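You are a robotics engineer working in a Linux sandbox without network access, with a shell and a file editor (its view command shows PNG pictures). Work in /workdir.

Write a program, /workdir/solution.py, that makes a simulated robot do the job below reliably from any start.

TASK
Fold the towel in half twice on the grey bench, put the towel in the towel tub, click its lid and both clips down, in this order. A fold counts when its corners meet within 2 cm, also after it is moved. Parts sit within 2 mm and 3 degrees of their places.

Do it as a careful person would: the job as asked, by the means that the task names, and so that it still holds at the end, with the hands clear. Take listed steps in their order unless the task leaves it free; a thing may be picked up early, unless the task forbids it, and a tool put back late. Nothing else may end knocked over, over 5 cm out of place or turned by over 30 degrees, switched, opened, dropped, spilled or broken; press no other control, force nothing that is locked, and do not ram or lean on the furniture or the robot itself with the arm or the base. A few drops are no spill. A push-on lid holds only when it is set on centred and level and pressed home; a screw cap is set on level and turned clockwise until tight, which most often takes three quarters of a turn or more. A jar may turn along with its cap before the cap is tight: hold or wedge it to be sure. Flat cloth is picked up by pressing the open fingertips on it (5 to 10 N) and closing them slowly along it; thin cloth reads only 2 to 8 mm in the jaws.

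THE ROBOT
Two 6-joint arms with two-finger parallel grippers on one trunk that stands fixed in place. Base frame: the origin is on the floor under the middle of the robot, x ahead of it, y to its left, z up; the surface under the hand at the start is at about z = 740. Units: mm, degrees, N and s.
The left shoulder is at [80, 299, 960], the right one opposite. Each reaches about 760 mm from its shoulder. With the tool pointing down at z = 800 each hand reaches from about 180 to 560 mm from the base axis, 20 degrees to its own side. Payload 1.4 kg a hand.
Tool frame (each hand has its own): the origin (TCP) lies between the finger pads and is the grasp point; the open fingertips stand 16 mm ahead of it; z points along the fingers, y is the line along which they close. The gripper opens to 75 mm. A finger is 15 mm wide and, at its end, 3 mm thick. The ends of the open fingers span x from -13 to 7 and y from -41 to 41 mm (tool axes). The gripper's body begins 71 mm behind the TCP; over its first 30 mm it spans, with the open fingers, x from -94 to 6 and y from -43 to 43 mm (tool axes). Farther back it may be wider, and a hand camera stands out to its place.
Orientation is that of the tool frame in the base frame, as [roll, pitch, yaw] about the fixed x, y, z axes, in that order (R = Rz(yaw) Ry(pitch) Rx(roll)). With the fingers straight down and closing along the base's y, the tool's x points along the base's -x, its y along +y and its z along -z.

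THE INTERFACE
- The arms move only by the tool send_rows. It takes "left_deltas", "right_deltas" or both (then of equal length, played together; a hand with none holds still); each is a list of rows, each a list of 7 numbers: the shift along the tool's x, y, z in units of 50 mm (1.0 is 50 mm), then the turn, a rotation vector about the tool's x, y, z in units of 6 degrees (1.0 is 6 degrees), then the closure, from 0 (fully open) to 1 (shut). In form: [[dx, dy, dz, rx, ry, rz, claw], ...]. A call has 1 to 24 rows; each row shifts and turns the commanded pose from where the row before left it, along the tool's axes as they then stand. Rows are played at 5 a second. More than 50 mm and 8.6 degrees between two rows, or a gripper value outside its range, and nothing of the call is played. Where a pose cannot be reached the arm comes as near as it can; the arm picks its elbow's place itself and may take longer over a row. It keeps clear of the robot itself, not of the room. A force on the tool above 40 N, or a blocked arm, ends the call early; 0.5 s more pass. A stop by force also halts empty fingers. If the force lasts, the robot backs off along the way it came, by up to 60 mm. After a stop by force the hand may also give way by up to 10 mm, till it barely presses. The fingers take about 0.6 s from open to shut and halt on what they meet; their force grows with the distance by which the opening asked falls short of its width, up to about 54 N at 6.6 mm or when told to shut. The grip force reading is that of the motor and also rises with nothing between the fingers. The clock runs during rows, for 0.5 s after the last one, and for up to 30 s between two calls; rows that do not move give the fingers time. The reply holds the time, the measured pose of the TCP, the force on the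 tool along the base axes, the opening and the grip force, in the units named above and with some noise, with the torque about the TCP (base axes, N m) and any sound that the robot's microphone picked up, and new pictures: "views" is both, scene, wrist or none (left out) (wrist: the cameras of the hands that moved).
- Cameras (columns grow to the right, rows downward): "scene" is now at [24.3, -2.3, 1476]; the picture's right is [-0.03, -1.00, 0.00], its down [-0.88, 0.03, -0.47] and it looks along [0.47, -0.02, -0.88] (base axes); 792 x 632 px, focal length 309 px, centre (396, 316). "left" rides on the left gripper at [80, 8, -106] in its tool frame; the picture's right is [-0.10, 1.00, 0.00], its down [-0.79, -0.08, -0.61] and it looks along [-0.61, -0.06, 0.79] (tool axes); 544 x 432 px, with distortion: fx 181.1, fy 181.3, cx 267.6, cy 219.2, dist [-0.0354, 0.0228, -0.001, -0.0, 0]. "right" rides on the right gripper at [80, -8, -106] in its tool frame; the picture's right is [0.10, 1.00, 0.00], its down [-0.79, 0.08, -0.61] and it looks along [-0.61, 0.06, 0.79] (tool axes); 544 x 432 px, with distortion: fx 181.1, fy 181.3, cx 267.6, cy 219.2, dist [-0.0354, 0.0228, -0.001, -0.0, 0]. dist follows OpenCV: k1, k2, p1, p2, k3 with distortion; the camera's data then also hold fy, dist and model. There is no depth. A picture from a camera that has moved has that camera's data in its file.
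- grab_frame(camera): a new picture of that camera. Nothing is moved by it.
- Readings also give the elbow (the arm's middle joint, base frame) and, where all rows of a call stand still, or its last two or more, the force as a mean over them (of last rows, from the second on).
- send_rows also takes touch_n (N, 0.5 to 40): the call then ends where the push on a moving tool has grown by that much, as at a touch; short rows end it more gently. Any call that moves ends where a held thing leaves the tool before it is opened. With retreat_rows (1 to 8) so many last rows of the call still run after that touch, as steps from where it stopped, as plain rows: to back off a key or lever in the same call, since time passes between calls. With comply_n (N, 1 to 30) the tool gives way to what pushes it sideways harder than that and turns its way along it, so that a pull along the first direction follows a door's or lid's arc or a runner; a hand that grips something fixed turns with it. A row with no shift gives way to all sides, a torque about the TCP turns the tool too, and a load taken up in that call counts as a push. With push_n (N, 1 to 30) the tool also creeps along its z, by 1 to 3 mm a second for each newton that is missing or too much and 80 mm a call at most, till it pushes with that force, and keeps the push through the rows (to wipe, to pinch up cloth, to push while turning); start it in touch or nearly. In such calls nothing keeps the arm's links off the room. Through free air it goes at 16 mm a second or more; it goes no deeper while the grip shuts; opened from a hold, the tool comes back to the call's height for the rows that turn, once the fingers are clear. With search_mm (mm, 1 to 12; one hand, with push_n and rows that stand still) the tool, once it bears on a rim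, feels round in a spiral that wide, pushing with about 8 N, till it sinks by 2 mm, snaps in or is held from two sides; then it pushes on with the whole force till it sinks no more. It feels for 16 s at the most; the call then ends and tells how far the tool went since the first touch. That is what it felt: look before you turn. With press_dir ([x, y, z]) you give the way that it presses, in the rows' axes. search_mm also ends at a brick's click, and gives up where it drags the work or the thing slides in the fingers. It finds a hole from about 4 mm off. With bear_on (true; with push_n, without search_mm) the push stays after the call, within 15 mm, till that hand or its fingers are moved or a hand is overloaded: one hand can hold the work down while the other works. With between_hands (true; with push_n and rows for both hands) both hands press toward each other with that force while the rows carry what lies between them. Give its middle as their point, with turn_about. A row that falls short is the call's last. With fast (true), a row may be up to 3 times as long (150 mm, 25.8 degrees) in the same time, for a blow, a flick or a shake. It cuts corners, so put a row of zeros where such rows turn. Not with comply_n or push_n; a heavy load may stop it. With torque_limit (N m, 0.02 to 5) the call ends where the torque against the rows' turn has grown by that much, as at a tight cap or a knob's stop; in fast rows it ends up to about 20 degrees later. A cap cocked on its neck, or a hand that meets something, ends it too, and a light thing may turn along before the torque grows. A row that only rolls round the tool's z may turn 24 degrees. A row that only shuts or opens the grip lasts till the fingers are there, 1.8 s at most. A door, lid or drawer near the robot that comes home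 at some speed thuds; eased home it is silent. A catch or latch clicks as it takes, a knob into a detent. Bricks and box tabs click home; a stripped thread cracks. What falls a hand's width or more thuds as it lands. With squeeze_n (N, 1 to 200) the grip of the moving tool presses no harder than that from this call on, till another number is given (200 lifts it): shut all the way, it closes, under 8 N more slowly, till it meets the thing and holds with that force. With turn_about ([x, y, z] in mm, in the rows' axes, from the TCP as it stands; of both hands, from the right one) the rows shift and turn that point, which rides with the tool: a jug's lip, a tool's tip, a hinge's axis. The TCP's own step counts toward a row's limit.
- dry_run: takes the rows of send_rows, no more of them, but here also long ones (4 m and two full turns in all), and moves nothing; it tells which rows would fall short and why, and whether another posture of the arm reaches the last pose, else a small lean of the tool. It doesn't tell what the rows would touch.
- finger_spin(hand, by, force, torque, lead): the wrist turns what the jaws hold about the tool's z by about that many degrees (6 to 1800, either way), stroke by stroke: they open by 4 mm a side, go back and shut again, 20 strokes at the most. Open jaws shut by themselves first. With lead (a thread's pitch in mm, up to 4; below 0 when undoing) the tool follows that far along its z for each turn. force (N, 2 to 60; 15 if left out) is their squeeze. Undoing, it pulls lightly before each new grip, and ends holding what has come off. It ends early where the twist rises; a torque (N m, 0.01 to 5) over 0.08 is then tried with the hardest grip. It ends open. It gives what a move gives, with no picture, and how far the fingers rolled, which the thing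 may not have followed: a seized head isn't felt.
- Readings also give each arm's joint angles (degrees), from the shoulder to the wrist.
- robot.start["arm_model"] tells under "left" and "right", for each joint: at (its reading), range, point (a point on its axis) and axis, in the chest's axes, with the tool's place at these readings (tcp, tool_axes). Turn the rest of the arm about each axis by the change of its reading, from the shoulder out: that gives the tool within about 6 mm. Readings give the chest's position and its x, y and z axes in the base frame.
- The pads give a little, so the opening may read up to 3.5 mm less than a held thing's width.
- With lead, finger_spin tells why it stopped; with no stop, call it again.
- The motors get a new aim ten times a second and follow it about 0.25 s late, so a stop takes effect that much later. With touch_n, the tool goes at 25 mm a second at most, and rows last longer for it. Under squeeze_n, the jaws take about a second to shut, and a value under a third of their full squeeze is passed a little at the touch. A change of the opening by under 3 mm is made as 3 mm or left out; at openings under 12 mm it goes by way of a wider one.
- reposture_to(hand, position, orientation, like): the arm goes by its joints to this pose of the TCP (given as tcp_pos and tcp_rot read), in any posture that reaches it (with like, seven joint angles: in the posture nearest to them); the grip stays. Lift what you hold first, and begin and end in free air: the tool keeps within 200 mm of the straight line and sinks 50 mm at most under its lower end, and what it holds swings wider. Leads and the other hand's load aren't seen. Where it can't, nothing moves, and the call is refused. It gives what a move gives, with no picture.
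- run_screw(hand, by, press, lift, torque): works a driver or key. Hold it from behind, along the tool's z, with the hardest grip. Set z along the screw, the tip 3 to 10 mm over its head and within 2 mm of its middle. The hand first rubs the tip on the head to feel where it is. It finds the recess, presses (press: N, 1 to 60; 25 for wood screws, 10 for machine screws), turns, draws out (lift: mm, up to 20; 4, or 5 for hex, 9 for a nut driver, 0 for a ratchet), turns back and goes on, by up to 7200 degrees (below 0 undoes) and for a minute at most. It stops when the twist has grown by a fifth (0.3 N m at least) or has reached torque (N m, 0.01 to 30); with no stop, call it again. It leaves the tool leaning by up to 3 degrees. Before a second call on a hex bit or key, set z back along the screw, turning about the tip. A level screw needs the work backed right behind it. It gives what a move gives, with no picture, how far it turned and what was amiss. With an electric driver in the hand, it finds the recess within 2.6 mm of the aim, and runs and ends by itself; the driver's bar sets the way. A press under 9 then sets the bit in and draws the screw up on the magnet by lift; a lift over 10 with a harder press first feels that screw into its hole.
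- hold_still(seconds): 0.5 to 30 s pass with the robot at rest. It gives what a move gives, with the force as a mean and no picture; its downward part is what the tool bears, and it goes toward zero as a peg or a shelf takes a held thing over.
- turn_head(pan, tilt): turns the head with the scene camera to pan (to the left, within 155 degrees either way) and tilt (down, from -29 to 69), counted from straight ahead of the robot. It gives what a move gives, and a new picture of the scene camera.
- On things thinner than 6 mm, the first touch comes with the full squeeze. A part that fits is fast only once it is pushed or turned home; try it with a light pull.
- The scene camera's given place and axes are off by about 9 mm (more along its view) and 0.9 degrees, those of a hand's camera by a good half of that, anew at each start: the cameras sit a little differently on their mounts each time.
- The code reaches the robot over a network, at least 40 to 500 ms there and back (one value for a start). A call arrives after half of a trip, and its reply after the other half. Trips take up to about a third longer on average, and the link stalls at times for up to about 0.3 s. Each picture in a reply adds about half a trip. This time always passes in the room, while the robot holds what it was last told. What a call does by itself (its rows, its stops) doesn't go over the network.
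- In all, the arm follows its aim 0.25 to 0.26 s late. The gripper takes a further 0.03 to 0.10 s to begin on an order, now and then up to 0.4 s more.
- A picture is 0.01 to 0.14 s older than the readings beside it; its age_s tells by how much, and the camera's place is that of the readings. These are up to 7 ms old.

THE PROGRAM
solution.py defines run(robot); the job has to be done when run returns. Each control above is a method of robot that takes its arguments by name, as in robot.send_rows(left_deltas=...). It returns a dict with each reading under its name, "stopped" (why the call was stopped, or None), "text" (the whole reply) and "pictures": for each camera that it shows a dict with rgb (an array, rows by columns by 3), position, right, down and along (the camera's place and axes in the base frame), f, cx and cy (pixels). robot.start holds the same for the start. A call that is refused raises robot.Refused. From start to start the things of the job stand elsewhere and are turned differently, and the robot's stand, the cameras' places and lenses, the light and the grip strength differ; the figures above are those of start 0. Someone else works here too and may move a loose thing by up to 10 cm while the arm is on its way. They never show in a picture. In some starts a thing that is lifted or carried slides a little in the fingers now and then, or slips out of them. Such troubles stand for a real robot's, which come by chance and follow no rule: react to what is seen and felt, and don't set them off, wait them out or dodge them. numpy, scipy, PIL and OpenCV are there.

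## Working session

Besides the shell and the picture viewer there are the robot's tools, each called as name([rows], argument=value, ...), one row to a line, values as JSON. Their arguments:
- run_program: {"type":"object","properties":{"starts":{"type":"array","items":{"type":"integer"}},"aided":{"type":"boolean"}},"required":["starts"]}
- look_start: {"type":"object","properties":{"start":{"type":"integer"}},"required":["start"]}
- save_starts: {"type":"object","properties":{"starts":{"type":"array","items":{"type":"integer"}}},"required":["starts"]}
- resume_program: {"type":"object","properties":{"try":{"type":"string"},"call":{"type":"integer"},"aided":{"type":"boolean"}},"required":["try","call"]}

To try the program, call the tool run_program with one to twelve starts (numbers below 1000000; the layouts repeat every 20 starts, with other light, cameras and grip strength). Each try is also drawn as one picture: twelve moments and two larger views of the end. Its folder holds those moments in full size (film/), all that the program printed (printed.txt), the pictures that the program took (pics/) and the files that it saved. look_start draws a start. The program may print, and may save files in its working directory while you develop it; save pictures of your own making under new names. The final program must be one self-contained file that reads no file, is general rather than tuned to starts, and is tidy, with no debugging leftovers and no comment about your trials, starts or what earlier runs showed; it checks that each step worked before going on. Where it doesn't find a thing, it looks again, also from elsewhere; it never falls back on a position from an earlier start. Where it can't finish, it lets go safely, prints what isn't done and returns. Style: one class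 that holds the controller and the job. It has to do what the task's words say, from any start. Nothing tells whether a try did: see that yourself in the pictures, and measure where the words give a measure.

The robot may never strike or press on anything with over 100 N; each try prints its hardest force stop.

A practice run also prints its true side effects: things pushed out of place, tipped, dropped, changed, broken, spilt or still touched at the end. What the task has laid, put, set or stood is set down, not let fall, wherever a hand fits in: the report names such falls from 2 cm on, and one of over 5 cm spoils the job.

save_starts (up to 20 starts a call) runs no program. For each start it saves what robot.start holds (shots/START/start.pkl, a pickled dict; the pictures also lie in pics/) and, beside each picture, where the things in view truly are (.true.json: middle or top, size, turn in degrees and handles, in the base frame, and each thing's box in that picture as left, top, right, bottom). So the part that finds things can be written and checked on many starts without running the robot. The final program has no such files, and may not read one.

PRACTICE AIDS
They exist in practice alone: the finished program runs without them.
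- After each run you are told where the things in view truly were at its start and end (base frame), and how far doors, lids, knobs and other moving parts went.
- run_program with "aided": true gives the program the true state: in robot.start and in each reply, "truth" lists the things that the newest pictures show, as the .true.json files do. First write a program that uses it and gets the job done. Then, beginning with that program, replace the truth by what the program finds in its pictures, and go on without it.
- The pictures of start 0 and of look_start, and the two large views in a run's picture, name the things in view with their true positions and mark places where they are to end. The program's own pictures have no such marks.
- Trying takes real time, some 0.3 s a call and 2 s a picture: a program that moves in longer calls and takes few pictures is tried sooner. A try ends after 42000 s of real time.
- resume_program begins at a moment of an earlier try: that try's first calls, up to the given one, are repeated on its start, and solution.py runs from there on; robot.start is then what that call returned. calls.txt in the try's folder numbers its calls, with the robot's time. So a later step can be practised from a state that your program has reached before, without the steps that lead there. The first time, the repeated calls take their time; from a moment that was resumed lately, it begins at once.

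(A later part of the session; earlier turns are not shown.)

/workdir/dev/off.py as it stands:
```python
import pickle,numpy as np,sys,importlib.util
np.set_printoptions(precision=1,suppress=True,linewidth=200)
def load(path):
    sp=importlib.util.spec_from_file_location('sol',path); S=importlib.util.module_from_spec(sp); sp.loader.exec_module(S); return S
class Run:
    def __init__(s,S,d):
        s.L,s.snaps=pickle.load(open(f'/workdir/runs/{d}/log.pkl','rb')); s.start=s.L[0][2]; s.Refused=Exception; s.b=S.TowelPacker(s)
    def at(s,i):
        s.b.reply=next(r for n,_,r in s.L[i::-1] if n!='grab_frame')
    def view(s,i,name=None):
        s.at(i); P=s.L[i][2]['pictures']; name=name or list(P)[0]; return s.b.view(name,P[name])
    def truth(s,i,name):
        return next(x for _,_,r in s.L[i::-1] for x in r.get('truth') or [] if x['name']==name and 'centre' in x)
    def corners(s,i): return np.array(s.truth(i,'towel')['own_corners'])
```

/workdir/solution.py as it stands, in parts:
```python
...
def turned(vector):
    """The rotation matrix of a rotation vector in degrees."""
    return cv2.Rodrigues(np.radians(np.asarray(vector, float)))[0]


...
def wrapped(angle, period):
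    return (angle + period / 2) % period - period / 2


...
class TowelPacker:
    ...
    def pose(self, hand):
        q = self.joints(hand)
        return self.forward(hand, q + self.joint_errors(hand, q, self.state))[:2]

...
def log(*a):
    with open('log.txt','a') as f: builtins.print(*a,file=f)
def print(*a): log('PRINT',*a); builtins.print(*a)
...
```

```bash
cd /workdir/dev; sed -n 330,660p job.py
```

```text
        def holds_all():
            return THICKNESS[self.layers][0] < self.opening("right") < THICKNESS[self.layers][1]

        for more, height in ((0, 2), (4, 0), (8, -3), (0, 0)):
            self.slide_to_edge(OVERHANG[self.layers] + more)
            hems, turn = self.hems
            x, yaw = hems[0] + HEM_GRIP[self.layers], self.bench[1] + turn
            p, outside = self.spot(x, -5, height), self.spot(x, -37, height)
            R = self.attitude("right", [p, outside], yaw, 15, 55)
            self.move(35, 8, right=[dict(p=outside + Z * 60, R=R, opening=FULL_OPENING), dict(p=outside)])
            self.move(10, right=[dict(p=p - Z * 2), {}] + [dict(p=p - Z * opening / 30, opening=opening) for opening in (60, 48, 36, 24)])
            self.move(hold=4, squeeze=HEM_SQUEEZE, right=dict(opening=0))
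            hold = (self.place_of(self.pose("right")[0]) - hems) @ turned(Z * turn)
            self.hem_tilt = np.degrees(np.arcsin(R[:, 2] @ toward(yaw)))
            if holds_all() and self.move(18, right=self.hem_way((x, 0, 25, 50))) and holds_all():
                return x, hold[:2]
            self.move(10, right=[dict(p=p + Z * 4, R=R), dict(opening=30), {}, dict(p=outside)])
            self.see_folded()
        raise RuntimeError("cannot grip all layers of the folded towel")

    def carry_hems(self, way, step=16, hold=0):
        if self.opening("right") < EMPTY or not self.move(step, hold=hold, right=way):
            raise RuntimeError("the towel slipped from the fingers")

    def second_fold(self):
        """Lift the strip's right end, which draws its left end near, and lay the one on the other.

        The held end is first set down beyond the other, where it shows how far it reaches from the fingers."""
        x, (ahead, depth) = self.take_hems()
        hanging = self.hem_way((x, 0, 200, 10), (x, 45, 165, 0))
        self.carry_hems(self.hem_way((x, 12, 80, 30), (x, 5, 160, 15)) + hanging, hold=1)
        outline = self.place_of(self.see_towel(self.view("right")))
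        middle, turn, size = box_round(outline[outline[:, 1] > outline[:, 1].max() - 80])
        left = toward(turn + 90)
        goal = middle + toward(turn) * ahead + left * (size[1] / 2 - depth)

        def way(shift, *places):
            return self.hem_way(*[(*(goal + left * (along + shift))[:2], height, roll) for along, height, roll in places], turn=turn)

        def see_corner():
            return extent(self.place_of(self.see_towel(self.view("right"), 4)), middle - toward(turn) * 68, turn + 90, 60)[1]

        approach = (-95, 135, -15), (-45, 90, -28), (-34, 68, -30)
        landing = (-14, 42, -30), (-5, 24, -26), (0, 13, -20)
        self.carry_hems(way(18, *approach, *landing), hold=1)
        reach = see_corner() - 18
        self.carry_hems(way(0, (-15, 70, -30), (-95, 160, -15)) + hanging + way(-6, *approach), hold=1)
        shift = np.clip(np.nan_to_num(see_corner() - reach), -14, 16) - LAYER_CREEP
        self.carry_hems(way(shift, *landing), hold=1)
        self.move(16, right=[dict(opening=16), dict(opening=30), {}, *way(shift, (8, 30, -20), (14, 60, -20))])
        self.layers, self.hems = 4, (goal + left * depth, turn + 180)

    def turn_packet(self):
        """Turn the twice folded towel half round, so that its hems come to the bench's end."""
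        for _ in range(4):
            middle, turn = self.see_folded(), self.hems[1]
            if abs(turn) < 15:
                return
            self.slide_folded(middle, (middle[0], PACKET_LENGTH / 2 - OVERHANG[4]), 10 + turn / 2, 10 - turn / 2)
            self.hems = np.array([middle[0], -OVERHANG[4], 0]), 0
        raise RuntimeError("cannot turn the folded towel")

    def take_packet(self):
        """Take up the twice folded towel by its hems, and let it hang."""
        x, (_, depth) = self.take_hems()
        self.drape = PACKET_LENGTH - depth
        self.carry_hems(self.hem_way((x, 22, 80, 25), (x, 90, 155, 0), (x, 120, self.drape + 30, 0), (x, 90, self.drape + 85, 0)))

    def lay_packet(self):
        """Set the hanging towel's fold down at one end of the tub and draw the rest down toward the other."""

        def at(along, height, roll=0):
            rim, R = self.tub_pose()
            yaw = wrapped(heading(R[:, 1]) - 45, 180) + 45
            p = over(rim + toward(yaw - 90) * along + toward(yaw) * (HEM_GRIP[4] - 5), height)
            choices = [facing(yaw, self.hem_tilt, -angle) for angle in np.arange(roll, 50, 5)]
            return dict(p=p, R=next((R for R in choices if self.reaches("right", p, R)), choices[0]))

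        drape, end, aside = self.drape, 105 - self.drape, self.aim["right"]
        self.move(22, 6, hold=2, right=at(55, drape + 85))
        if not self.refine(self.view("scene"), ("tub",), (3, 2, 1.5), 0.35):
            self.move(22, 6, right=aside)
            self.look_for("tub")
            self.move(22, 6, hold=2, right=at(55, drape + 85))
        self.carry_hems([at(65, drape + 42), at(102, drape + 22), at(100, drape + 10), at(42, drape - 28, 15),
                         at(end + 40, 80, 36), at(end + 11, 40, 36), at(end + 4, 24, 28), at(end, 13, 20)], 14)
        self.move(12, right=[dict(opening=16), dict(opening=30), {}, at(end - 8, 30, 20), at(end - 14, 60, 20), at(end - 14, 100, 20)])

    # ---- The tub ----

    def take_tub(self):
        """Grip the tub's left wall."""

        def at_wall(height, inward=0):
            rim, R = self.tub_pose()
            yaw = wrapped(heading(R[:, 0]), 90)
            half = np.abs(toward(yaw + 90) @ R[:, :2]) @ TUB_RIM[:2] / 2
            p = rim + toward(yaw + 90) * half - toward(yaw) * 30 - Z * 24
            return dict(p=p + Z * height - toward(yaw + 90) * inward, R=self.attitude("left", [p, p + Z * 100], yaw, 15))

        for _ in range(4):
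            self.travel(left=dict(at_wall(100, 60), opening=45))
            if self.refine(self.view("left"), ("tub",), (14, 8, 4, 2), 0.35):
                self.move(20, hold=1, left=[at_wall(50), at_wall(10), at_wall(0), {}, dict(opening=0)])
                if EMPTY < self.opening("left") < 10:
                    return
            self.release("left")
            self.park("left")
            self.look_for("tub", "lid")
        raise RuntimeError("cannot grip the tub")

    def fetch_tub(self):
        """Slide the held tub round the lid to where both hands reach it."""
        (rim, R), (tip, hand_R), taken = self.tub_pose(), self.pose("left"), self.lid_outline()
        turn = turned(Z * wrapped(self.bench[1] - heading(R[:, 0]), 90))
        half = np.abs(turned(Z * -self.bench[1]) @ turn @ R)[:2, :2] @ (CLIP_PIVOT[0], TUB_RIM[1] / 2 + 2)
        x, inset, _ = self.place_of(rim)
        lane = max(x - 8, min(x + 8, taken[:, 0].max() + half[0] + 8))
        goal = (max(380, self.homes["lid"][0][0] + 10),
                max(half[1] + 10, min(taken[:, 1].min() - half[1] - 20, self.place_of(Y * -60)[1])))
        self.move(18, 4, hold=1, left=[dict(p=self.spot(*place, TUB_HEIGHT) + turn @ (tip - rim), R=turn @ hand_R)
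                                       for place in ((lane, inset - 50), (lane, goal[1]), goal)])
        new_tip, new_R = self.pose("left")
        turn = turned(Z * turn_of(new_R @ hand_R.T)[2])
        self.suppose("tub", (*(new_tip + turn @ (rim - tip))[:2], heading(turn @ R[:, 0])), (8, 8, 4))
        self.release("left", opening=30, lift=100)
        seen = self.refine(self.view("left"), ("tub",), (18, 10, 4, 2), 0.3)
        self.park("left")
        if not (seen and self.refine(self.view("scene"), ("tub",), (3, 2, 1.5), 0.35)):
            self.look_for("tub")

    def pack(self):
        """Put the folded towel in the tub."""
        self.turn_packet()
        self.slide_to_edge(OVERHANG[4])
        self.look_for("tub", "lid")
        self.take_tub()
        self.take_packet()
        self.fetch_tub()
        self.lay_packet()
        self.park("right")
        view = self.view("scene")
        self.suppose("tub", self.state[self.slots["tub"]], (6, 6, 3))
        if not self.refine(view, ("tub",), (4, 2, 1.5), 0.55):
            self.look_for("tub")
        rim, R = self.tub_pose()
        if not (np.abs((self.see_towel(view, 12) - rim) @ R)[:, :2] < np.array(TUB_RIM[:2]) / 2 + 8).all():
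            raise RuntimeError("the towel does not lie inside the tub")

    # ---- The lid ----

    def lid_turn(self, R):
        """The turn, mostly none or a quarter to the left, that brings the lid in line with these axes."""
        return wrapped(heading(R[:, 0]) - heading(self.lid_pose()[1][:, 0]) - 45, 180) + 45

    def take_handle(self, yaw, goal, goal_R):
        """Grip the lid's handle with the hand's heading nearest to yaw, tilted so that it can bring it to the goal."""
        there = self.attitude("left", [over(goal, SEAT + HANDLE_GRIP + 30)], yaw + self.lid_turn(goal_R), 20)
        tilt = np.degrees(np.arccos(-there[2, 2]))
        for height in (110, 0):
            lid, lid_R = self.lid_pose()
            quarters = round((yaw - heading(lid_R[:, 0])) / 90)
            p, R = lid + lid_R[:, 2] * HANDLE_GRIP, lid_R @ facing(90 * quarters, tilt)
            if height:
                self.travel(left=dict(p=p + Z * height, R=R, opening=FULL_OPENING if quarters % 2 else 45))
                if not self.refine(self.view("left"), ("lid",), (14, 8, 4, 2)):
                    return False
        self.move(20, left=[dict(p=p + Z * 35, R=R), dict(p=p + Z * 10), dict(p=p), {}, {}, dict(opening=0)])
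        tip, R = self.pose("left")
        self.grip = R.T @ (lid - tip), R.T @ lid_R
        if self.opening("left") > 10 and self.see_held_lid("left"):
            return np.linalg.norm(self.grip[0]) < HANDLE_GRIP + 8
        return False

    def see_held_lid(self, *cameras):
        """Measure how the lid sits in the hand."""
        tip, hand_R = self.pose("left")
        p, R = tip + hand_R @ self.grip[0], hand_R @ self.grip[1]
        yaw = heading(R[:, 0])
        self.suppose("lid", (*(p - Z * BENCH), *turn_of(R @ turned(-Z * yaw))[:2], yaw), (4, 4, 3, 2, 2, 2))
        shares = [self.refine(self.view(name), ("lid",), (4, 2, 2) if name == "scene" else (24, 14, 8, 4, 2), 0.15)
                  for name in cameras]
        p, R = self.lid_pose()
        self.grip, self.held = (hand_R.T @ (p - tip), hand_R.T @ R), (p, R, self.aim["left"])
        return any(shares)

    def carry_lid(self, p, R):
        """The waypoint that brings the held lid from where it was last seen to this pose."""
        lid, lid_R, aim = self.held
        return dict(p=p + R @ lid_R.T @ (aim["p"] - lid), R=R @ lid_R.T @ aim["R"])

    def set_lid(self):
        """Carry the held lid over the tub, centre it by sight, and press it on. True where it snapped home."""
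        rim, R = self.tub_pose()
        seat, (lid, lid_R) = over(rim, SEAT), self.lid_pose()
        R = turned(Z * (heading(lid_R[:, 0]) + self.lid_turn(R)))
        if not self.move(20, 6, hold=2, left=[self.carry_lid(over(lid, SEAT + 35), turned(Z * heading(lid_R[:, 0]))),
                                              self.carry_lid(seat + Z * 35, R), self.carry_lid(seat + Z * 25, R)]):
            return False
        for height in (17, 15):
            if not (self.see_held_lid("left", "scene") and self.move(8, hold=1, left=self.carry_lid(seat + Z * height, R))):
                return False
        self.heard = ""
        self.move(4, left=[self.carry_lid(seat, R), dict(force=-Z * 2)])
        for radius in (6, 12):
            if "snap" not in self.heard:
                self.move(left=[self.carry_lid(seat + toward(angle) * radius, R) for angle in range(0, 400, 40)]
                          + [self.carry_lid(seat, R)])
        for force in (12, 25):
            self.move(left=dict(force=-Z * force))
            if "snap" in self.heard:
                break
        self.move(left=dict(force=-Z))
        return self.see_held_lid("left", "scene") and "snap" in self.heard

    def put_lid_on(self):
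        for _ in range(6):
            rest = self.lid_pose()
            if self.take_handle(-90, *self.tub_pose()):
                if self.set_lid():
                    return
                if self.opening("left") > 10:
                    lid, R = self.lid_pose()
                    self.move(20, 6, left=[self.carry_lid(over(lid, SEAT + 35), R),
                                           self.carry_lid(over(rest[0], SEAT + 35), rest[1]), self.carry_lid(*rest)])
            self.release("left")
            self.park("left")
            self.look_for("lid", "tub")
        raise RuntimeError("the lid does not snap onto the tub")

    def slide_tub(self, yaw, *places):
        """Slide the closed tub by its handle through these places, turning it to yaw on the way to the first."""
        R = turned(Z * yaw)
        self.move(14, 5, hold=1, left=[self.carry_lid(over(place, SEAT), R) for place in places])
        self.see_held_lid("left")
        self.release("left", lift=110)

    def see_closed_lid(self, hand):
        x, y, *_, yaw = self.state[self.slots["lid"]]
        self.suppose("lid", (x, y, SEAT, 0, 0, yaw), (8, 8, 0.1, 0.05, 0.05, 4))
        return self.refine(self.view(hand), ("lid",), (20, 10, 4, 2))

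    def close_clip(self, hand, force):
        """Sweep the clip on this hand's side down with one fingertip, bear on the lid with the other, and squeeze.

        True where it clicked."""
        side, opening, lid = SIDE[hand], 58.0, self.lid_pose()[0]
        lookout = self.waypoint(hand, lid + Y * side * 40 + Z * 130, self.bench[1], 20)
        self.travel(**{hand: dict(lookout, opening=opening)})
        if not self.see_closed_lid(hand):
            self.park(hand)
            self.look_for("closed_lid")
            return False
        lid, R = self.lid_pose()
        yaw, roll = wrapped(heading(R[:, 0]) + 90, 180), -30.0 * side
        outward = toward(yaw + 90 * side)
        pivot = lid + outward * CLIP_PIVOT[0] + Z * CLIP_PIVOT[1] - facing(yaw, 0, roll)[:, 1] * side * opening / 2
        points = [pivot + outward * out + Z * up for out, up in ((22, 55), (22, 15), (22, -4), (18, -15), (11, -23))]
        self.heard = ""
        self.move(30, 8, **{hand: [dict(p=points[0] + Z * 20, R=self.attitude(hand, points, yaw, 10, roll)), dict(p=points[0])]})
        self.move(6, squeeze=200, **{hand: [dict(p=p) for p in points[1:]] + [dict(force=-Z * force)]})
        for squeeze in (8, 14, 20, 26):
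            if "click" not in self.heard:
                self.move(**{hand: [dict(opening=opening - squeeze, p=points[-1] + Z * 0.5 * (k % 2)) for k in range(3)]})
        self.move(30, 8, **{hand: [dict(opening=opening + 10), {}, dict(force=NO_FORCE), dict(p=points[0] + Z * 40)]})
        return "click" in self.heard

    def close_clips(self):
        """Bring the tub in front of the robot, with a clip to either side, and close them."""
        (lid, R), (x, y, _) = self.lid_pose(), self.homes["lid"][0]
        yaw = heading(R[:, 0])
        self.slide_tub(yaw + wrapped(self.bench[1] + 135 - yaw, 180) - 45, (max(410, x + 40), min(y - 50, 100)))
        self.see_closed_lid("left")
        for hand in HANDS:
            if not any(self.close_clip(hand, force) for force in (16, 20, 24, 28)):
                raise RuntimeError(f"the {hand} clip does not click down")
            self.park(hand)

    def return_tub(self):
        """Slide the closed tub back to where it stood, a finger's width short of the wall."""
        home, R = self.homes["tub"]
        home = home - toward(self.bench[1]) * 10
        for _ in range(3):
            if self.take_handle(-self.lid_turn(R), home, R):
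                lid, lid_R = self.lid_pose()
                self.slide_tub(heading(lid_R[:, 0]) + self.lid_turn(R), (home[0] - 70, lid[1]), (home[0] - 20, home[1]), home)
                return
            self.release("left")
            self.park("left")
            self.look_for("closed_lid")
        raise RuntimeError("cannot grip the lid's handle")

    # ---- The job ----

    def give_up(self):
        """Set down whatever is held, let go, and take the hands away."""
        for hand in HANDS:
            try:
                if self.aim[hand]["opening"] == 0 and self.opening(hand) > EMPTY:
                    tip = self.pose(hand)[0]
                    self.move(15, **{hand: dict(p=over(tip, min(tip[2] - BENCH, 30)), force=NO_FORCE)})
                self.release(hand)
                self.park(hand)
            except (RuntimeError, self.robot.Refused) as trouble:
                print(f"The {hand} hand could not be taken away: {trouble}")

    def run(self):
        steps = [("find the things", self.survey), ("fold the towel once", self.first_fold),
                 ("fold it again", self.second_fold), ("put it in the tub", self.pack),
                 ("click the lid on", self.put_lid_on), ("click both clips down", self.close_clips),
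                 ("slide the tub back", self.return_tub)]
        for k, (_, step) in enumerate(steps):
            try:
                step()
            except (RuntimeError, self.robot.Refused) as trouble:
                print(f"Stopped: {trouble}. Not done: {', '.join(name for name, _ in steps[k:])}.")
                self.give_up()
                return
        self.park(*HANDS)
        print("The towel lies folded in the tub, and the lid and both clips are down.")


def run(robot):
    TowelPacker(robot).run()
```

```bash
cd /workdir/dev; cat dbg.py; cat n2.py; cat m2.py; cat res2.py; cat t_n2.py; ls ../runs | tail -40
```

```text
import pickle,time,builtins,traceback,sys
np.set_printoptions(precision=1,suppress=True,linewidth=200)
def log(*a):
    with open('log.txt','a') as f: builtins.print(*a,file=f)
def print(*a): log('PRINT',*a); builtins.print(*a)
def short(v):
    if isinstance(v,dict): return v.get('name') or '{'+' '.join(k+':'+short(x) for k,x in v.items())+'}'
    if isinstance(v,(tuple,list)): return '('+' '.join(map(short,v))+')'
    if isinstance(v,np.ndarray): return short(v.tolist()) if v.size<13 else 'arr'
    if isinstance(v,(float,np.floating)): return '%.2f'%v if abs(v)<1 else '%.1f'%v if abs(v)<30 else '%.0f'%v
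    return str(v)
class Rec:
    def __init__(s,r): s.r=r; s.start=dict(r.start); s.start.setdefault('arm_model',ARM0); s.Refused=r.Refused; s.log=[('start',{},s.start)]; s.truth={}; s.note(s.start)
    def note(s,r):
        for x in r.get('truth') or []: s.truth[x['name']]=x
    def __getattr__(s,n):
        def f(**k):
            r=getattr(s.r,n)(**k); s.log.append((n,k,r)); s.note(r)
            e=[l[:150].replace('; the commanded pose is now the measured one','').replace(', approached as far as the arm can','') for l in r['text'].split('\n') if not l.startswith(('left_','right_','chest','t:','head','stops so')) and 'joints allow' not in l]
            if any(e) and n!='grab_frame': log('   >>',len(s.log)-1,e)
            return r
        return f
class Exp(TowelPacker):
    EXTRA={}
    def __init__(s,robot):
        super().__init__(Rec(robot)); s.t0=time.time(); s.snaps={}; s.last={}
    def tell(s):
        T=s.robot.truth; o={}
        if 'towel' in T:
            c=np.array(T['towel']['own_corners']); d=lambda i,j:int(np.linalg.norm(c[i]-c[j]))
            o['tw']='d %d %d %d %d x%d c0%s c3%s top %d'%(d(0,1),d(3,2),d(0,3),d(1,2),max(d(0,2),d(1,3)),short(c[0]),short(c[3]),T['towel']['top_z'])
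        if 'towel tub' in T: t=T['towel tub']; o['tub']='tub'+short(t['centre']+[t['yaw'],t['tilt']])
        if all(k in T for k in('towel tub','blue tub lid','left tub clip','right tub clip')):
            l,a,c=[T[k] for k in('blue tub lid','left tub clip','right tub clip')]; m=(np.array(a['pivot'])+c['pivot'])/2; r=m-[*t['centre'][:2],799]
            o['lid']=('lid-tub'+short([*r,wrapped(l['yaw']-t['yaw'],180),l['tilt']]) if np.linalg.norm(r)<60 else 'lid'+short([*m,l['yaw'],l['tilt']]))+' clips %.0f %.0f'%(a['now'],c['now'])
        out=[v for k,v in o.items() if s.last.get(k)!=v]; s.last=o; return ' '.join(out)
    def move(s,*a,**k):
        r=super().move(*a,**k); f=sys._getframe(1); hs=[h for h in HANDS if h in k]
        while f.f_code.co_name in('travel','g','carry_hems'): f=f.f_back
        name=f.f_code.co_name
        for c in s.EXTRA.get(name,()): s.robot.grab_frame(camera=c)
        s.snaps[len(s.robot.log)-1]=pickle.dumps({k:v for k,v in s.__dict__.items() if k not in('robot','reply','snaps','tracing','t0','last')})
        log('#%d t%.0f r%.0f %s'%(len(s.robot.log)-1,s.reply['t'],time.time()-s.t0,name),'' if r else 'LOST',*['%s%s e%.0f o%.1f'%(h[0],short(s.pose(h)[0]-Z*740),np.linalg.norm(s.pose(h)[0]-s.aim[h]['p']),s.opening(h)) for h in hs],'|',s.tell())
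        return r
def wrap(n,show):
    def g(s,*a,**k):
        r=getattr(TowelPacker,n)(s,*a,**k); log('   ',n,show(s,a,r)); return r
    setattr(Exp,n,g)
wrap('refine',lambda s,a,r:short((a[0],a[1],r))+''.join(short(s.state[s.slots[t]]) for t in a[1] if t!='towel'))
wrap('see_pinch',lambda s,a,r:short((a[0],r,s.opening(a[0]))))
wrap('see_side',lambda s,a,r:short((a[0],np.linalg.norm(r[0]-r[1]))))
wrap('find_bench_end',lambda s,a,r:short(s.bench))
wrap('see_folded',lambda s,a,r:short(s.hems))
_box=box_round
def box_round(o):
    r=_box(o); log('    box',short(r)); return r
wrap('take_hems',lambda s,a,r:short(r))
wrap('take_packet',lambda s,a,r:short((s.drape,s.hem_tilt)))
def run(robot):
    b=Exp(robot)
    try:
        variant(b); b.run()
        if b.robot.truth: b.robot.grab_frame(camera='scene'); b.last={}; log('END',b.tell())
    except Exception as e: log(traceback.format_exc()); print('CRASH',repr(e)[:200])
    finally: b.save()
Exp.save=lambda s:pickle.dump((s.robot.log,s.snaps),open('log.pkl','wb'))
# new second fold: spreads and offsets of the upper half (ahead = toward the corners, out = toward the hems)
import sys,re,glob,pickle,numpy as np
from scipy.spatial.distance import pdist
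print('start lie | F1 | folded spread (side out) | turned | in tub | end | grips z/opening | slides')
for b in sys.argv[1:]:
  for d in sorted(glob.glob(f'/workdir/runs/{b}_start*'),key=lambda d:int(d.split('start')[1])):
    if not glob.glob(d+'/log.pkl'): continue
    s=int(d.split('start')[1]); L=pickle.load(open(d+'/log.pkl','rb'))[0]; txt=open(d+'/log.txt').read()
    def T(i,n='towel'): return next(x for _,_,r in L[i::-1] for x in r.get('truth') or [] if x['name']==n)
    def I(n): return [int(m) for m in re.findall(r'#(\d+) t\d+ r\d+ %s '%n,txt)]
    if not I('second_fold'): print(s,'-'); continue
    along=s%20 in(5,6,7,8,11,13,14,15); c=np.array(T(I('first_fold')[-1])['own_corners']); k=I('second_fold')[-1]
    o='%4d %s | %2d %2d'%(s,'xa'[along],np.linalg.norm(c[0]-c[1]),np.linalg.norm(c[2]-c[3]))
    for i,M in zip([k,*[i for i in I('slide_folded') if i>k][-1:],*I('lay_packet')[-1:]],(((-1,0),(0,1)),((1,0),(0,-1)),((0,1),(-1,0)) if along else ((1,0),(0,1)))):
        c=np.array(T(i)['own_corners']); h=np.array(M)@(c[0]+c[1]-c[2]-c[3])[:2]/2; o+=' | %2d (%3.0f %3.0f)'%(pdist(c).max(),*h)
    t=T(len(L)-1); o+=' | %2d top %d'%(pdist(np.array(t['own_corners'])).max(),t['top_z']-740)
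    o+=' | '+' '.join('%.0f/%s'%(float(z),w) for z,w in re.findall(r'take_hems +r\(\S+ \S+ (\S+)\) e\d+ o(\S+)',txt) if float(w)<20 and float(z)<17)
    print(o,'|',sum(i<k for i in I('slide_folded'))//2,sum(i>k for i in I('slide_folded'))//2,'pinches',len(re.findall(r'see_pinch \(left \(.*\) \d\.\d',txt)))
# packet grip: readings against the depth of each layer
import sys,re,glob,pickle,numpy as np
from off import *
S=load('/workdir/solution.py'); A=[]
for b in sys.argv[1:]:
  for d in sorted(glob.glob(f'/workdir/runs/{b}_start*'),key=lambda d:int(d.split('start')[1])):
    s=int(d.split('start')[1]); R=Run(S,d.split('/')[-1]); L=R.L; txt=open(d+'/log.txt').read(); B=R.b
    def I(n): return [int(m) for m in re.findall(r'#(\d+) t\d+ r\d+ %s '%n,txt)]
    if not I('take_packet'): continue
    def T(i,n='towel'): return next(x for _,_,r in L[i::-1] for x in r.get('truth') or [] if n in x['name'] and (n!='towel' or 'own_corners' in x))
    def at(i):
        B.__dict__.update(pickle.loads(R.snaps[i])); R.at(i); return B.place_of(B.pose('right')[0]),B.place_of(R.corners(i))
    k=I('take_packet')[0]; bt=T(k,'bench'); be=(bt.get('top') or bt.get('centre'))[1]-655
    c=R.corners(k-4); h,_=at(k-2); seen=-B.hems[0][1]; dep=h[1]+seen; o=[L[i][2]['right_opening'] for i in(k-2,k-1,k,k)]
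    h2,c2=at(k)
    print(s,'overhang seen %4.1f true'%seen,(be-c[:,1]).astype(int),'z',(c[:,2]-740).astype(int),'tip %4.1f %4.1f'%(h[1],h[2]),'o',*o,'hang',(c2[:,2]-h2[2]).round().astype(int),'top %.0f'%(T(k)['top_z']-740-h2[2]))
# res2.py trial.py 'dict(...)' RUN:CALL ... : like res.py for several moments, told apart by the robot's time
import sys,pickle,base64,zlib,os
S={}
for a in sys.argv[3:]:
    run,call=a.split(':'); call=int(call); b,s=run.split('/')
    L,snaps=pickle.load(open(f'/workdir/runs/{b}_start{s}/log.pkl','rb')); k=max(k for k in snaps if k<=call)
    S[(L[call][2]['t'],*L[call][2]['right_tcp_pos'])]=base64.b64encode(zlib.compress(snaps[k])); print(a,k)
open('/tmp/trial.py','w').write('\nV=%s\n'%sys.argv[2]+open(sys.argv[1]).read())
open('/tmp/snap.py','w').write("import base64,zlib\nSNAP=%r\ndef variant(b):\n    now=np.r_[b.robot.start['t'],b.robot.start['right_tcp_pos']]\n    b.__dict__.update(pickle.loads(zlib.decompress(base64.b64decode(SNAP[min(SNAP,key=lambda k:np.abs(now-k).sum())])))); Exp.run=trial\n"%S)
os.system('sh /workdir/dev/mk.sh /tmp/trial.py /tmp/snap.py')

from scipy.spatial.distance import pdist
def report(s,tag):
    t=s.robot.truth['towel']; c=np.array(t['own_corners']); print(tag,'c0-c1',short((c[0]-c[1])[:2]),'c3-c2',short((c[3]-c[2])[:2]),'spread %d top %d'%(pdist(c).max(),t['top_z']-740))
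def trial(s):
    s.approach_towel=s.draw_near=int
    s.sides={h:v.mean(0)+np.outer([1,-1],unit(v[0]-v[1]))*147 for h,v in s.sides.items()}
    def p1(*a): del s.press_midline; return dict(left=298,right=295)
    def p2(*a): del s.pinch
    s.press_midline,s.pinch=p1,p2
    s.first_fold(); report(s,'laid')
    Exp.EXTRA={'trial':['right']}
    x, (ahead, depth) = s.take_hems()
    s.carry_hems(s.hem_way((x, 12, 80, 30), (x, 5, 160, 15), (x, 0, 200, 10), (x, 45, 165, 0)), hold=1)
    outline = s.place_of(s.see_towel(s.view("right")))
    middle, turn, size = box_round(outline[outline[:, 1] > outline[:, 1].max() - 80])
    left = toward(turn + 90)
    goal = middle + toward(turn) * ahead + left * (size[1] / 2 - depth - LAYER_CREEP)
    def way(*places): return s.hem_way(*[(*(goal + left * along)[:2], height, roll) for along, height, roll in places], turn=turn)
    def tell(tag,h):
        c=s.place_of(np.array(s.robot.truth['towel']['own_corners'],float)); v=s.view('right',s.robot.log[-1][2]['pictures']['right'])
        print(tag,'tip',short(s.place_of(s.pose('right')[0])),'seen',short(corners_of(s.place_of(s.see_towel(v,h)),turn)[3][:2]),'x',short(c[:,0]),'y',short(c[:,1]),'z',short(c[:,2]))
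    tell('far',2)
    s.carry_hems(way((-95, 135, -15), (-45, 90, -28), (-30, 60, -30)), hold=1); tell('A0',3)
    s.carry_hems(way((11, 42, -30), (20, 24, -26), (25, 13, -20)), hold=1); tell('over',6)
    s.carry_hems(way((15, 45, -30), (-15, 75, -30), (-30, 60, -30)), hold=1); tell('A1',3)
    s.carry_hems(way((-14, 42, -30), (-5, 24, -26), (0, 13, -20)), hold=1); tell('laid',6)
    s.move(16, right=[dict(opening=16), dict(opening=30), {}, *way((8, 30, -20), (14, 60, -20))],hold=1); tell('free',4)
035_start148
035_start149
035_start151
035_start155
035_start157
035_start158
036_start155
037_start151
038_start151
039_start151
040_start151
041_start135
042_start160
042_start161
042_start163
042_start165
042_start166
042_start168
042_start169
042_start171
042_start172
042_start175
042_start177
042_start178
043_start163
044_start177
045_start177
046_start172
047_start169
047_start178
047_start182
047_start184
047_start186
047_start187
047_start190
047_start193
047_start194
047_start196
047_start197
047_start199
```

```bash
cd /workdir/dev; python3 n2.py 047 042; for s in 169 178 184 186 187 190 193 194 196 197 199; do echo == $s; grep -E "see_folded \(|take_hems" ../runs/047_start$s/log.txt | tail -9 | cut -c1-200; done 2>&1 | head -120
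```

```text
start lie | F1 | folded spread (side out) | turned | in tub | end | grips z/opening | slides
 169 x |  8  7 | 11 ( -0  -8) | 15 ( -2  -6) |  8 (  3  -3) |  8 top 44 | -0/2.6 5/4.8 | 1 1 pinches 1
 178 x |  7  6 | 10 (  4  -6) | 13 (  2  -5) | 10 ( -2   7) | 10 top 36 | -0/3.0 4/4.8 | 0 1 pinches 1
 184 x |  5  6 |  8 ( -0  -4) | 13 ( -0  -2) | 13 (  2  12) | 13 top 28 | 6/2.9 7/5.3 | 0 1 pinches 1
 186 a |  5  6 |  9 ( -4  -4) | 14 ( -4  -2) | 14 ( -2   4) | 14 top 23 | 3/2.9 8/6.4 | 0 1 pinches 1
 187 a |  5  8 | 14 (  2  -6) | 17 (  1  -4) | 12 (  3   8) | 12 top 23 | 4/3.1 7/5.3 | 0 1 pinches 1
 190 x |  5  7 | 11 (  4  -4) | 14 (  4  -4) | 16 (  4   7) | 16 top 28 | 4/3.0 6/4.8 | 0 1 pinches 1
 193 a |  9  7 |  9 ( -1  -2) | 13 ( -2  -1) | 12 ( -1   9) | 12 top 22 | -0/3.0 4/4.3 | 0 1 pinches 1
 194 a |  7  7 |  8 ( -1  -1) | 10 ( -1   0) | 13 ( -0  10) | 13 top 23 | 4/2.8 9/4.8 | 0 2 pinches 1
 196 x |  9  7 |  9 ( -1  -2) | 11 ( -2  -2) | 14 (  2  10) | 14 top 22 | 3/2.8 6/4.8 | 0 1 pinches 1
 197 x |  8  7 | 11 (  6   2) | 11 (  5   2) | 19 (  9  14) | 19 top 23 | 5/3.0 5/4.9 | 0 2 pinches 1
 199 x |  6 13 | 13 (  6  -2) | 15 (  6   0) | 22 (  9  14) | 22 top 28 | 2/3.6 5/5.2 | 0 2 pinches 1
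 160 x |  5  6 |  9 ( -3  -3) | 13 ( -3  -1) | 11 ( -1   7) | 11 top 19 | 7/3.2 8/4.9 | 0 1 pinches 1
 161 x |  7  6 |  8 ( -2   0) |  9 ( -4   1) | 11 ( -2   8) | 10 top 20 | 6/2.8 8/5.0 | 0 1 pinches 1
 165 a |  5  6 | 10 ( -3  -3) | 13 ( -4  -2) |  8 ( -4   4) |  8 top 19 | 6/3.0 6/5.0 | 0 1 pinches 1
== 169
#33 t88 r538 take_hems  r(395 -242 23.5) e2 o2.6 | d 9 6 324 331 x330 c0(320 -259 759) c3(316 65 741) top 772
    take_hems (395 (-10.9 13.1))
    see_folded ((404 232 6.0) 180)
    see_folded ((409 -20.7 6.0) 2.0)
#59 t144 r964 take_hems  r(426 -279 2.5) e1 o74.9 | tub(656 329 769 -100 0)
#60 t149 r999 take_hems  r(425 -247 -0.60) e2 o24.0 | d 7 7 8 14 x13 c0(469 -263 742) c3(471 -270 738) top 762
#61 t153 r1053 take_hems  r(427 -244 5.4) e5 o4.8 | d 14 12 6 23 x16 c0(470 -265 747) c3(470 -271 747) top 762
#62 t154 r1071 take_hems  r(425 -241 22.1) e3 o4.8 | d 13 11 6 24 x17 c0(468 -263 766) c3(468 -269 766) top 777
    take_hems (426 (18.2 18.2))
== 178
#33 t77 r482 take_hems  r(397 -203 23.7) e2 o3.0 | d 4 6 348 348 x350 c0(340 -225 757) c3(323 123 741) top 773
    take_hems (398 (-11.1 15.9))
    see_folded ((405 227 6.0) 179)
    see_folded ((410 -21.4 6.0) 2.4)
#59 t135 r894 take_hems  r(427 -240 2.1) e1 o75.1 | 
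#60 t140 r927 take_hems  r(426 -209 -0.61) e2 o24.1 | d 6 7 4 12 x11 c0(486 -213 742) c3(484 -217 740) top 764
#61 t143 r991 take_hems  r(428 -207 4.1) e3 o4.8 | d 8 5 5 14 x11 c0(486 -217 749) c3(482 -220 746) top 763
#62 t144 r1014 take_hems  r(426 -203 22.7) e3 o4.8 | d 9 5 5 13 x12 c0(483 -215 768) c3(480 -219 766) top 776
    take_hems (427 (18.3 17.5))
== 184
#27 t68 r410 take_hems  r(395 -355 23.0) e4 o2.9 | d 4 7 353 355 x355 c0(326 -361 760) c3(330 -8.0 742) top 768
    take_hems (398 (-10.6 13.2))
    see_folded ((402 223 6.0) 180)
    see_folded ((405 -21.7 6.0) 2.0)
#53 t124 r749 take_hems  r(422 -393 3.4) e2 o75.0 | tub(599 160 769 96 0)
#54 t129 r788 take_hems  r(421 -361 0.54) e1 o23.1 | d 4 6 3 11 x8 c0(470 -367 739) c3(471 -369 736) top 755
#55 t132 r841 take_hems  r(422 -358 6.8) e6 o5.3 | d 3 5 2 8 x5 c0(469 -369 753) c3(470 -370 751) top 759
#56 t133 r875 take_hems  r(420 -357 23.8) e3 o4.6 | d 5 5 5 11 x10 c0(467 -367 774) c3(468 -370 770) top 778
    take_hems (422 (17.8 17.6))
== 186
#27 t76 r462 take_hems  r(398 -355 26.5) e2 o2.9 | d 7 5 341 348 x347 c0(338 -370 745) c3(328 -29.0 742) top 771
    take_hems (398 (-11.9 9.5))
    see_folded ((405 223 6.0) 180)
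    see_folded ((405 -23.5 6.0) 2.1)
#53 t138 r864 take_hems  r(419 -392 5.6) e5 o75.1 | 
#54 t143 r902 take_hems  r(420 -360 1.4) e2 o24.4 | d 5 5 6 12 x11 c0(468 -371 738) c3(474 -372 735) top 762
#55 t146 r957 take_hems  r(421 -358 8.4) e7 o6.4 | d 5 32 5 33 x31 c0(469 -375 751) c3(465 -378 751) top 761
#56 t147 r983 take_hems  r(420 -355 25.3) e2 o6.1 | d 5 42 6 47 x45 c0(467 -374 768) c3(462 -378 766) top 775
    take_hems (422 (17.7 18.5))
== 187
#29 t70 r452 take_hems  r(396 -356 24.3) e2 o3.1 | d 5 8 354 355 x355 c0(325 -365 763) c3(320 -11.0 742) top 772
    take_hems (397 (-11.8 13.8))
    see_folded ((401 224 6.0) 180)
    see_folded ((403 -23.2 6.0) 2.5)
#55 t124 r767 take_hems  r(419 -392 4.2) e2 o75.0 | 
#56 t128 r807 take_hems  r(417 -360 0.58) e3 o24.1 | d 8 8 3 15 x11 c0(464 -368 739) c3(466 -369 736) top 755
#57 t131 r856 take_hems  r(417 -357 6.9) e7 o5.3 | d 6 8 2 11 x8 c0(463 -369 752) c3(464 -370 750) top 759
#58 t133 r884 take_hems  r(417 -355 22.7) e4 o4.6 | d 6 9 4 12 x9 c0(462 -366 773) c3(464 -368 770) top 776
    take_hems (420 (15.6 20.4))
== 190
#29 t83 r492 take_hems  r(398 -354 23.4) e2 o3.0 | d 5 6 351 355 x354 c0(341 -365 763) c3(328 -14.0 742) top 771
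    take_hems (399 (-10.1 16.8))
    see_folded ((403 224 6.0) 182)
    see_folded ((412 -25.6 6.0) 1.7)
#55 t150 r990 take_hems  r(428 -391 0.85) e1 o75.0 | 
#56 t156 r1030 take_hems  r(427 -359 -0.75) e3 o24.0 | d 5 6 3 11 x8 c0(492 -368 740) c3(491 -370 738) top 760
#57 t159 r1077 take_hems  r(427 -356 5.9) e6 o4.8 | d 5 6 2 10 x8 c0(491 -369 749) c3(489 -370 748) top 763
#58 t160 r1102 take_hems  r(427 -354 21.9) e4 o4.8 | d 5 6 1 9 x7 c0(489 -369 767) c3(488 -370 766) top 777
    take_hems (429 (16.3 22.6))
== 193
#27 t68 r419 take_hems  r(397 -253 22.1) e3 o3.0 | d 7 7 352 354 x353 c0(329 -266 763) c3(321 86 741) top 773
    take_hems (399 (-10.6 18.2))
    see_folded ((402 224 6.0) 181)
    see_folded ((408 -23.4 6.0) 2.0)
#53 t120 r735 take_hems  r(423 -291 1.3) e2 o75.1 | tub(643 326 769 -6.0 0)
#54 t125 r779 take_hems  r(425 -260 -0.75) e2 o24.3 | d 7 8 2 12 x9 c0(477 -268 739) c3(478 -268 737) top 761 tub(643 326 769 -7.0 0)
#55 t128 r828 take_hems  r(426 -258 3.7) e3 o4.3 | d 7 7 9 17 x15 c0(477 -267 757) c3(478 -269 748) top 764
#56 t129 r844 take_hems  r(425 -256 23.3) e2 o4.3 | d 6 6 11 14 x17 c0(475 -264 778) c3(476 -269 768) top 782 tub(643 326 769 -6.0 0)
    take_hems (425 (19.1 18.7))
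== 194
    take_hems (399 (-11.1 13.1))
    see_folded ((405 222 6.0) 181)
    see_folded ((407 -18.9 6.0) 2.4)
    see_folded ((410 -22.7 6.0) -0.20)
#57 t132 r778 take_hems  r(425 -386 4.0) e3 o75.0 | 
#58 t137 r819 take_hems  r(426 -355 1.9) e2 o24.1 | d 7 7 2 10 x9 c0(484 -370 734) c3(485 -370 732) top 755
#59 t141 r877 take_hems  r(429 -354 9.0) e8 o4.8 | d 7 13 9 19 x19 c0(486 -373 755) c3(485 -373 746) top 762
#60 t142 r897 take_hems  r(427 -350 24.8) e1 o4.8 | d 8 10 10 18 x17 c0(483 -369 770) c3(481 -373 760) top 778
    take_hems (427 (18.3 19.4))
== 196
#29 t72 r433 take_hems  r(397 -305 23.6) e2 o2.8 | d 8 7 353 354 x354 c0(325 -314 763) c3(322 39 741) top 772
    take_hems (397 (-9.0 14.3))
    see_folded ((400 220 6.0) 180)
    see_folded ((401 -20.3 6.0) 2.7)
#55 t129 r792 take_hems  r(419 -341 2.6) e2 o75.2 | 
#56 t134 r836 take_hems  r(417 -309 1.3) e2 o24.0 | d 6 7 2 10 x8 c0(468 -316 739) c3(468 -317 737) top 755
#57 t137 r884 take_hems  r(417 -306 5.9) e6 o4.8 | d 7 6 3 10 x9 c0(468 -315 753) c3(467 -315 750) top 762
#58 t138 r904 take_hems  r(418 -305 24.3) e1 o4.8 | d 7 6 4 8 x9 c0(467 -314 774) c3(466 -315 770) top 779 tub(600 265 769 -85 0)
    take_hems (418 (17.6 18.9))
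== 197
    take_hems (399 (-11.1 20.7))
    see_folded ((397 218 6.0) 182)
    see_folded ((406 -13.3 6.0) 2.6)
    see_folded ((405 -23.0 6.0) -0.66)
#60 t132 r849 take_hems  r(419 -440 -0.28) e5 o74.9 | tub(608 179 769 -84 0)
#61 t136 r883 take_hems  r(420 -409 -3.7) e6 o23.9 | d 6 7 4 11 x11 c0(492 -423 738) c3(488 -421 738) top 756
#62 t139 r934 take_hems  r(421 -409 4.7) e5 o4.9 | d 8 7 5 12 x12 c0(492 -429 753) c3(488 -426 750) top 761
#63 t140 r952 take_hems  r(420 -403 19.1) e7 o4.6 | d 10 7 7 16 x14 c0(491 -421 769) c3(486 -420 764) top 777
    take_hems (422 (15.1 21.2))
== 199
    take_hems (399 (-10.8 17.5))
    see_folded ((404 219 6.0) 181)
    see_folded ((409 -16.4 6.0) 2.6)
    see_folded ((410 -23.6 6.0) -1.8)
#59 t149 r992 take_hems  r(426 -440 2.6) e2 o74.5 | 
#60 t155 r1047 take_hems  r(427 -410 0.37) e1 o24.6 | d 6 9 2 17 x11 c0(490 -418 734) c3(488 -419 733) top 754
#61 t158 r1089 take_hems  r(428 -409 5.2) e5 o5.2 | d 7 9 3 17 x12 c0(490 -422 749) c3(488 -420 747) top 761
#62 t160 r1112 take_hems  r(426 -405 24.4) e1 o4.6 | d 7 9 2 18 x12 c0(486 -420 766) c3(484 -420 764) top 780
    take_hems (427 (17.3 21.1))
```

```bash
cd /workdir/dev; sed -i 's|s=int(d.split(.start.)\[1\]); R=Run|if not glob.glob(d+"/log.pkl"): continue\n    s=int(d.split("start")[1]); R=Run|' m2.py; python3 m2.py 042 047; grep -nE "see_folded \(|take_hems|slide_folded" ../runs/047_start182/log.txt | cut -c1-190 | tail -50
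```

```text
160 overhang seen 18.5 true [12 10 12 12] z [ 1  7 -6 -2] tip -1.7  8.4 o 4.9 4.9 4.9 4.9 hang [14 14  8 14] top 16
161 overhang seen 15.3 true [10  9  9  8] z [ 0  4 -5 -1] tip -1.5  7.5 o 5.0 4.8 4.8 4.8 hang [15 15 12 13] top 15
165 overhang seen 22.3 true [14  7 13 13] z [-1  6 -6 -2] tip -4.5  5.6 o 5.0 5.0 4.6 4.6 hang [15  9 12 14] top 15
169 overhang seen 20.7 true [ 8  9 15 15] z [ 2  6 -8 -2] tip -1.9  5.4 o 4.8 4.8 4.5 4.5 hang [ 6 10 11 13] top 14
178 overhang seen 21.4 true [ 8  7 13 12] z [ 1  6 -6  0] tip -3.1  4.1 o 4.8 4.8 4.8 4.8 hang [ 9  9 13 13] top 13
184 overhang seen 21.7 true [13 12 14 15] z [ 0  5 -8 -3] tip -3.5  6.8 o 5.3 4.6 4.6 4.6 hang [17 16 14 17] top 17
186 overhang seen 23.5 true [15 14 16 16] z [ -4   3 -11  -7] tip -4.4  8.4 o 6.4 6.1 5.5 5.5 hang [16 14 -9 20] top 20
187 overhang seen 23.2 true [14  9 15 15] z [-1  7 -9 -3] tip -2.2  6.9 o 5.3 4.6 4.8 4.8 hang [18 14 16 18] top 18
190 overhang seen 25.6 true [13 11 15 16] z [-2  4 -8 -4] tip -2.5  5.9 o 4.8 4.8 4.8 4.8 hang [15 14 15 15] top 17
193 overhang seen 23.4 true [14 12 14 14] z [-2  5 -8 -4] tip -4.0  3.7 o 4.3 4.3 4.3 4.3 hang [19 17 16 17] top 19
194 overhang seen 22.7 true [17 15 15 17] z [ -5   0 -10  -6] tip -3.4  9.0 o 4.8 4.8 4.8 4.8 hang [15 15  8 14] top 16
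196 overhang seen 20.3 true [13 10 13 13] z [-1  4 -7 -2] tip -0.6  5.9 o 4.8 4.8 4.8 4.8 hang [17 15 13 16] top 18
197 overhang seen 23.0 true [18 18 16 16] z [-5  0 -9 -5] tip -2.0  4.7 o 4.9 4.6 4.6 4.6 hang [25 25 22 22] top 28
199 overhang seen 23.6 true [17 17 17 17] z [ -8  -1 -12 -10] tip -3.1  5.2 o 5.2 4.6 4.6 4.6 hang [17 17 13 15] top 19
75:    see_folded ((404 -21.3 3.0) 0.77)
76:#58 t130 r688 take_hems  r(393 -433 2.5) e1 o74.8 | 
77:#59 t134 r697 take_hems  r(393 -397 -0.05) e4 o23.8 | 
78:#60 t137 r727 take_hems  r(393 -395 9.1) e10 o3.0 | d 5 6 357 358 x360 c0(329 -420 747) c3(320 -63 742) top 761
79:#61 t138 r741 take_hems  r(393 -394 24.7) e1 o2.9 | d 2 6 355 354 x356 c0(328 -419 763) c3(320 -64 742) top 773
80:    take_hems (394 (-9.9 22.2))
89:    see_folded ((396 209 6.0) 180)
90:#78 t166 r1061 slide_folded  r(394 -268 23.5) e3 o74.8 | 
91:#80 t175 r1185 slide_folded  r(396 -329 28.7) e2 o74.8 | d 6 7 3 11 x8 c0(462 -420 738) c3(464 -419 736) top 759
94:    see_folded ((393 -18.1 6.0) 2.0)
95:#83 t181 r1201 slide_folded  r(387 -337 23.0) e4 o74.8 | 
96:#84 t184 r1237 slide_folded  r(386 -339 28.3) e3 o74.8 | d 7 6 2 11 x8 c0(463 -424 734) c3(465 -423 733) top 757
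99:    see_folded ((395 -22.2 6.0) 0.09)
105:#91 t197 r1283 take_hems  r(414 -430 4.8) e4 o74.8 | tub(569 114 769 92 0)
106:#92 t203 r1322 take_hems  r(412 -399 1.1) e2 o22.9 | d 5 4 4 10 x9 c0(462 -425 738) c3(463 -424 734) top 760
107:#93 t205 r1353 take_hems  r(412 -397 3.2) e3 o15.4 | d 10 4 9 21 x19 c0(462 -426 747) c3(462 -425 738) top 762
108:#94 t207 r1377 take_hems  r(412 -431 5.2) e3 o29.5 | d 6 6 2 12 x8 c0(464 -424 733) c3(465 -423 731) top 754
111:    see_folded ((396 -23.8 6.0) 0.22)
112:#97 t213 r1403 take_hems  r(414 -432 3.4) e3 o75.0 | 
113:#98 t219 r1430 take_hems  r(412 -399 -0.66) e2 o24.1 | d 8 5 2 12 x9 c0(462 -424 732) c3(464 -423 731) top 754
114:#99 t221 r1455 take_hems  r(412 -397 3.9) e6 o13.5 | d 12 3 24 37 x35 c0(461 -426 742) c3(457 -415 721) top 762
115:#100 t223 r1478 take_hems  r(414 -429 1.9) e4 o30.4 | d 7 5 2 13 x9 c0(465 -422 727) c3(464 -421 725) top 754
118:    see_folded ((396 -25.2 6.0) 0.31)
119:#103 t228 r1498 slide_folded  r(392 -336 24.6) e5 o75.0 | 
120:#104 t232 r1531 slide_folded  r(389 -339 28.6) e3 o75.0 | d 14 4 5 23 x20 c0(466 -415 717) c3(465 -411 713) top 754 tub(569 115 769 92 0)
123:    see_folded ((395 -31 6.0) 0.36)
124:#107 t236 r1545 take_hems  r(415 -429 2.2) e6 o75.0 | 
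125:#108 t246 r1626 take_hems  r(412 -398 -1.4) e4 o24.1 | d 20 6 3 27 x22 c0(462 -415 717) c3(464 -414 715) top 754
126:#109 t248 r1662 take_hems  r(413 -399 5.8) e10 o7.3 | d 12 19 7 34 x26 c0(459 -430 734) c3(452 -427 734) top 760
127:#110 t250 r1681 take_hems  r(412 -391 24.3) e4 o5.5 | d 12 13 6 29 x19 c0(459 -419 759) c3(454 -415 757) top 781
128:    take_hems (412 (18.2 27.5))
```

```bash
cd /workdir/dev; cat > n5.py <<'E'
# lay-in: corners relative to the fingertips along the laying direction, before and after the release
import sys,re,glob,pickle,numpy as np
from off import *
S=load('/workdir/solution.py')
for b in sys.argv[1:]:
  for d in sorted(glob.glob(f'/workdir/runs/{b}_start*'),key=lambda d:int(d.split('start')[1])):
    if not glob.glob(d+"/log.pkl"): continue
    s=int(d.split("start")[1]); R=Run(S,d.split('/')[-1]); L=R.L; txt=open(d+'/log.txt').read(); B=R.b
    def I(n): return [int(m) for m in re.findall(r'#(\d+) t\d+ r\d+ %s '%n,txt)]
    if not I('lay_packet'): continue
    def T(i,n='towel'): return next(x for _,_,r in L[i::-1] for x in r.get('truth') or [] if x['name']==n)
    ks=I('lay_packet')[-3:]; t=T(ks[-1],'towel tub'); yaw=S.wrapped(t['yaw']+90-45,180)+45; F=S.turned(S.Z*yaw); o=np.r_[t['centre'][:2],740]
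    print(s,'yaw %.0f'%yaw)
    for k in ks:
        B.__dict__.update(pickle.loads(R.snaps[k])); R.at(k); tip=(B.pose('right')[0]-o)@F; c=(R.corners(k)-o)@F
        print('   tip',tip.round().astype(int),'x',c[:,0].round().astype(int),'y',c[:,1].round().astype(int),'z',c[:,2].round().astype(int),'top',int(T(k)['top_z']-740),'drape %.0f'%B.drape)
E
python3 n5.py 047 042; cat off.py | head -40
```

```text
import pickle,numpy as np,sys,importlib.util
np.set_printoptions(precision=1,suppress=True,linewidth=200)
def load(path):
    sp=importlib.util.spec_from_file_location('sol',path); S=importlib.util.module_from_spec(sp); sp.loader.exec_module(S); return S
class Run:
    def __init__(s,S,d):
        s.L,s.snaps=pickle.load(open(f'/workdir/runs/{d}/log.pkl','rb')); s.start=s.L[0][2]; s.Refused=Exception; s.b=S.TowelPacker(s)
    def at(s,i):
        s.b.reply=next(r for n,_,r in s.L[i::-1] if n!='grab_frame')
    def view(s,i,name=None):
        s.at(i); P=s.L[i][2]['pictures']; name=name or list(P)[0]; return s.b.view(name,P[name])
    def truth(s,i,name):
        return next(x for _,_,r in s.L[i::-1] for x in r.get('truth') or [] if x['name']==name and 'centre' in x)
    def corners(s,i): return np.array(s.truth(i,'towel')['own_corners'])Traceback (most recent call last):
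  File "/workdir/dev/n5.py", line 12, in <module>
    ks=I('lay_packet')[-3:]; t=T(ks[-1],'towel tub'); yaw=S.wrapped(t['yaw']+90-45,180)+45; F=S.turned(S.Z*yaw); o=np.r_[t['centre'][:2],740]
                                                                                                                         ~^^^^^^^^^^
KeyError: 'centre'
```

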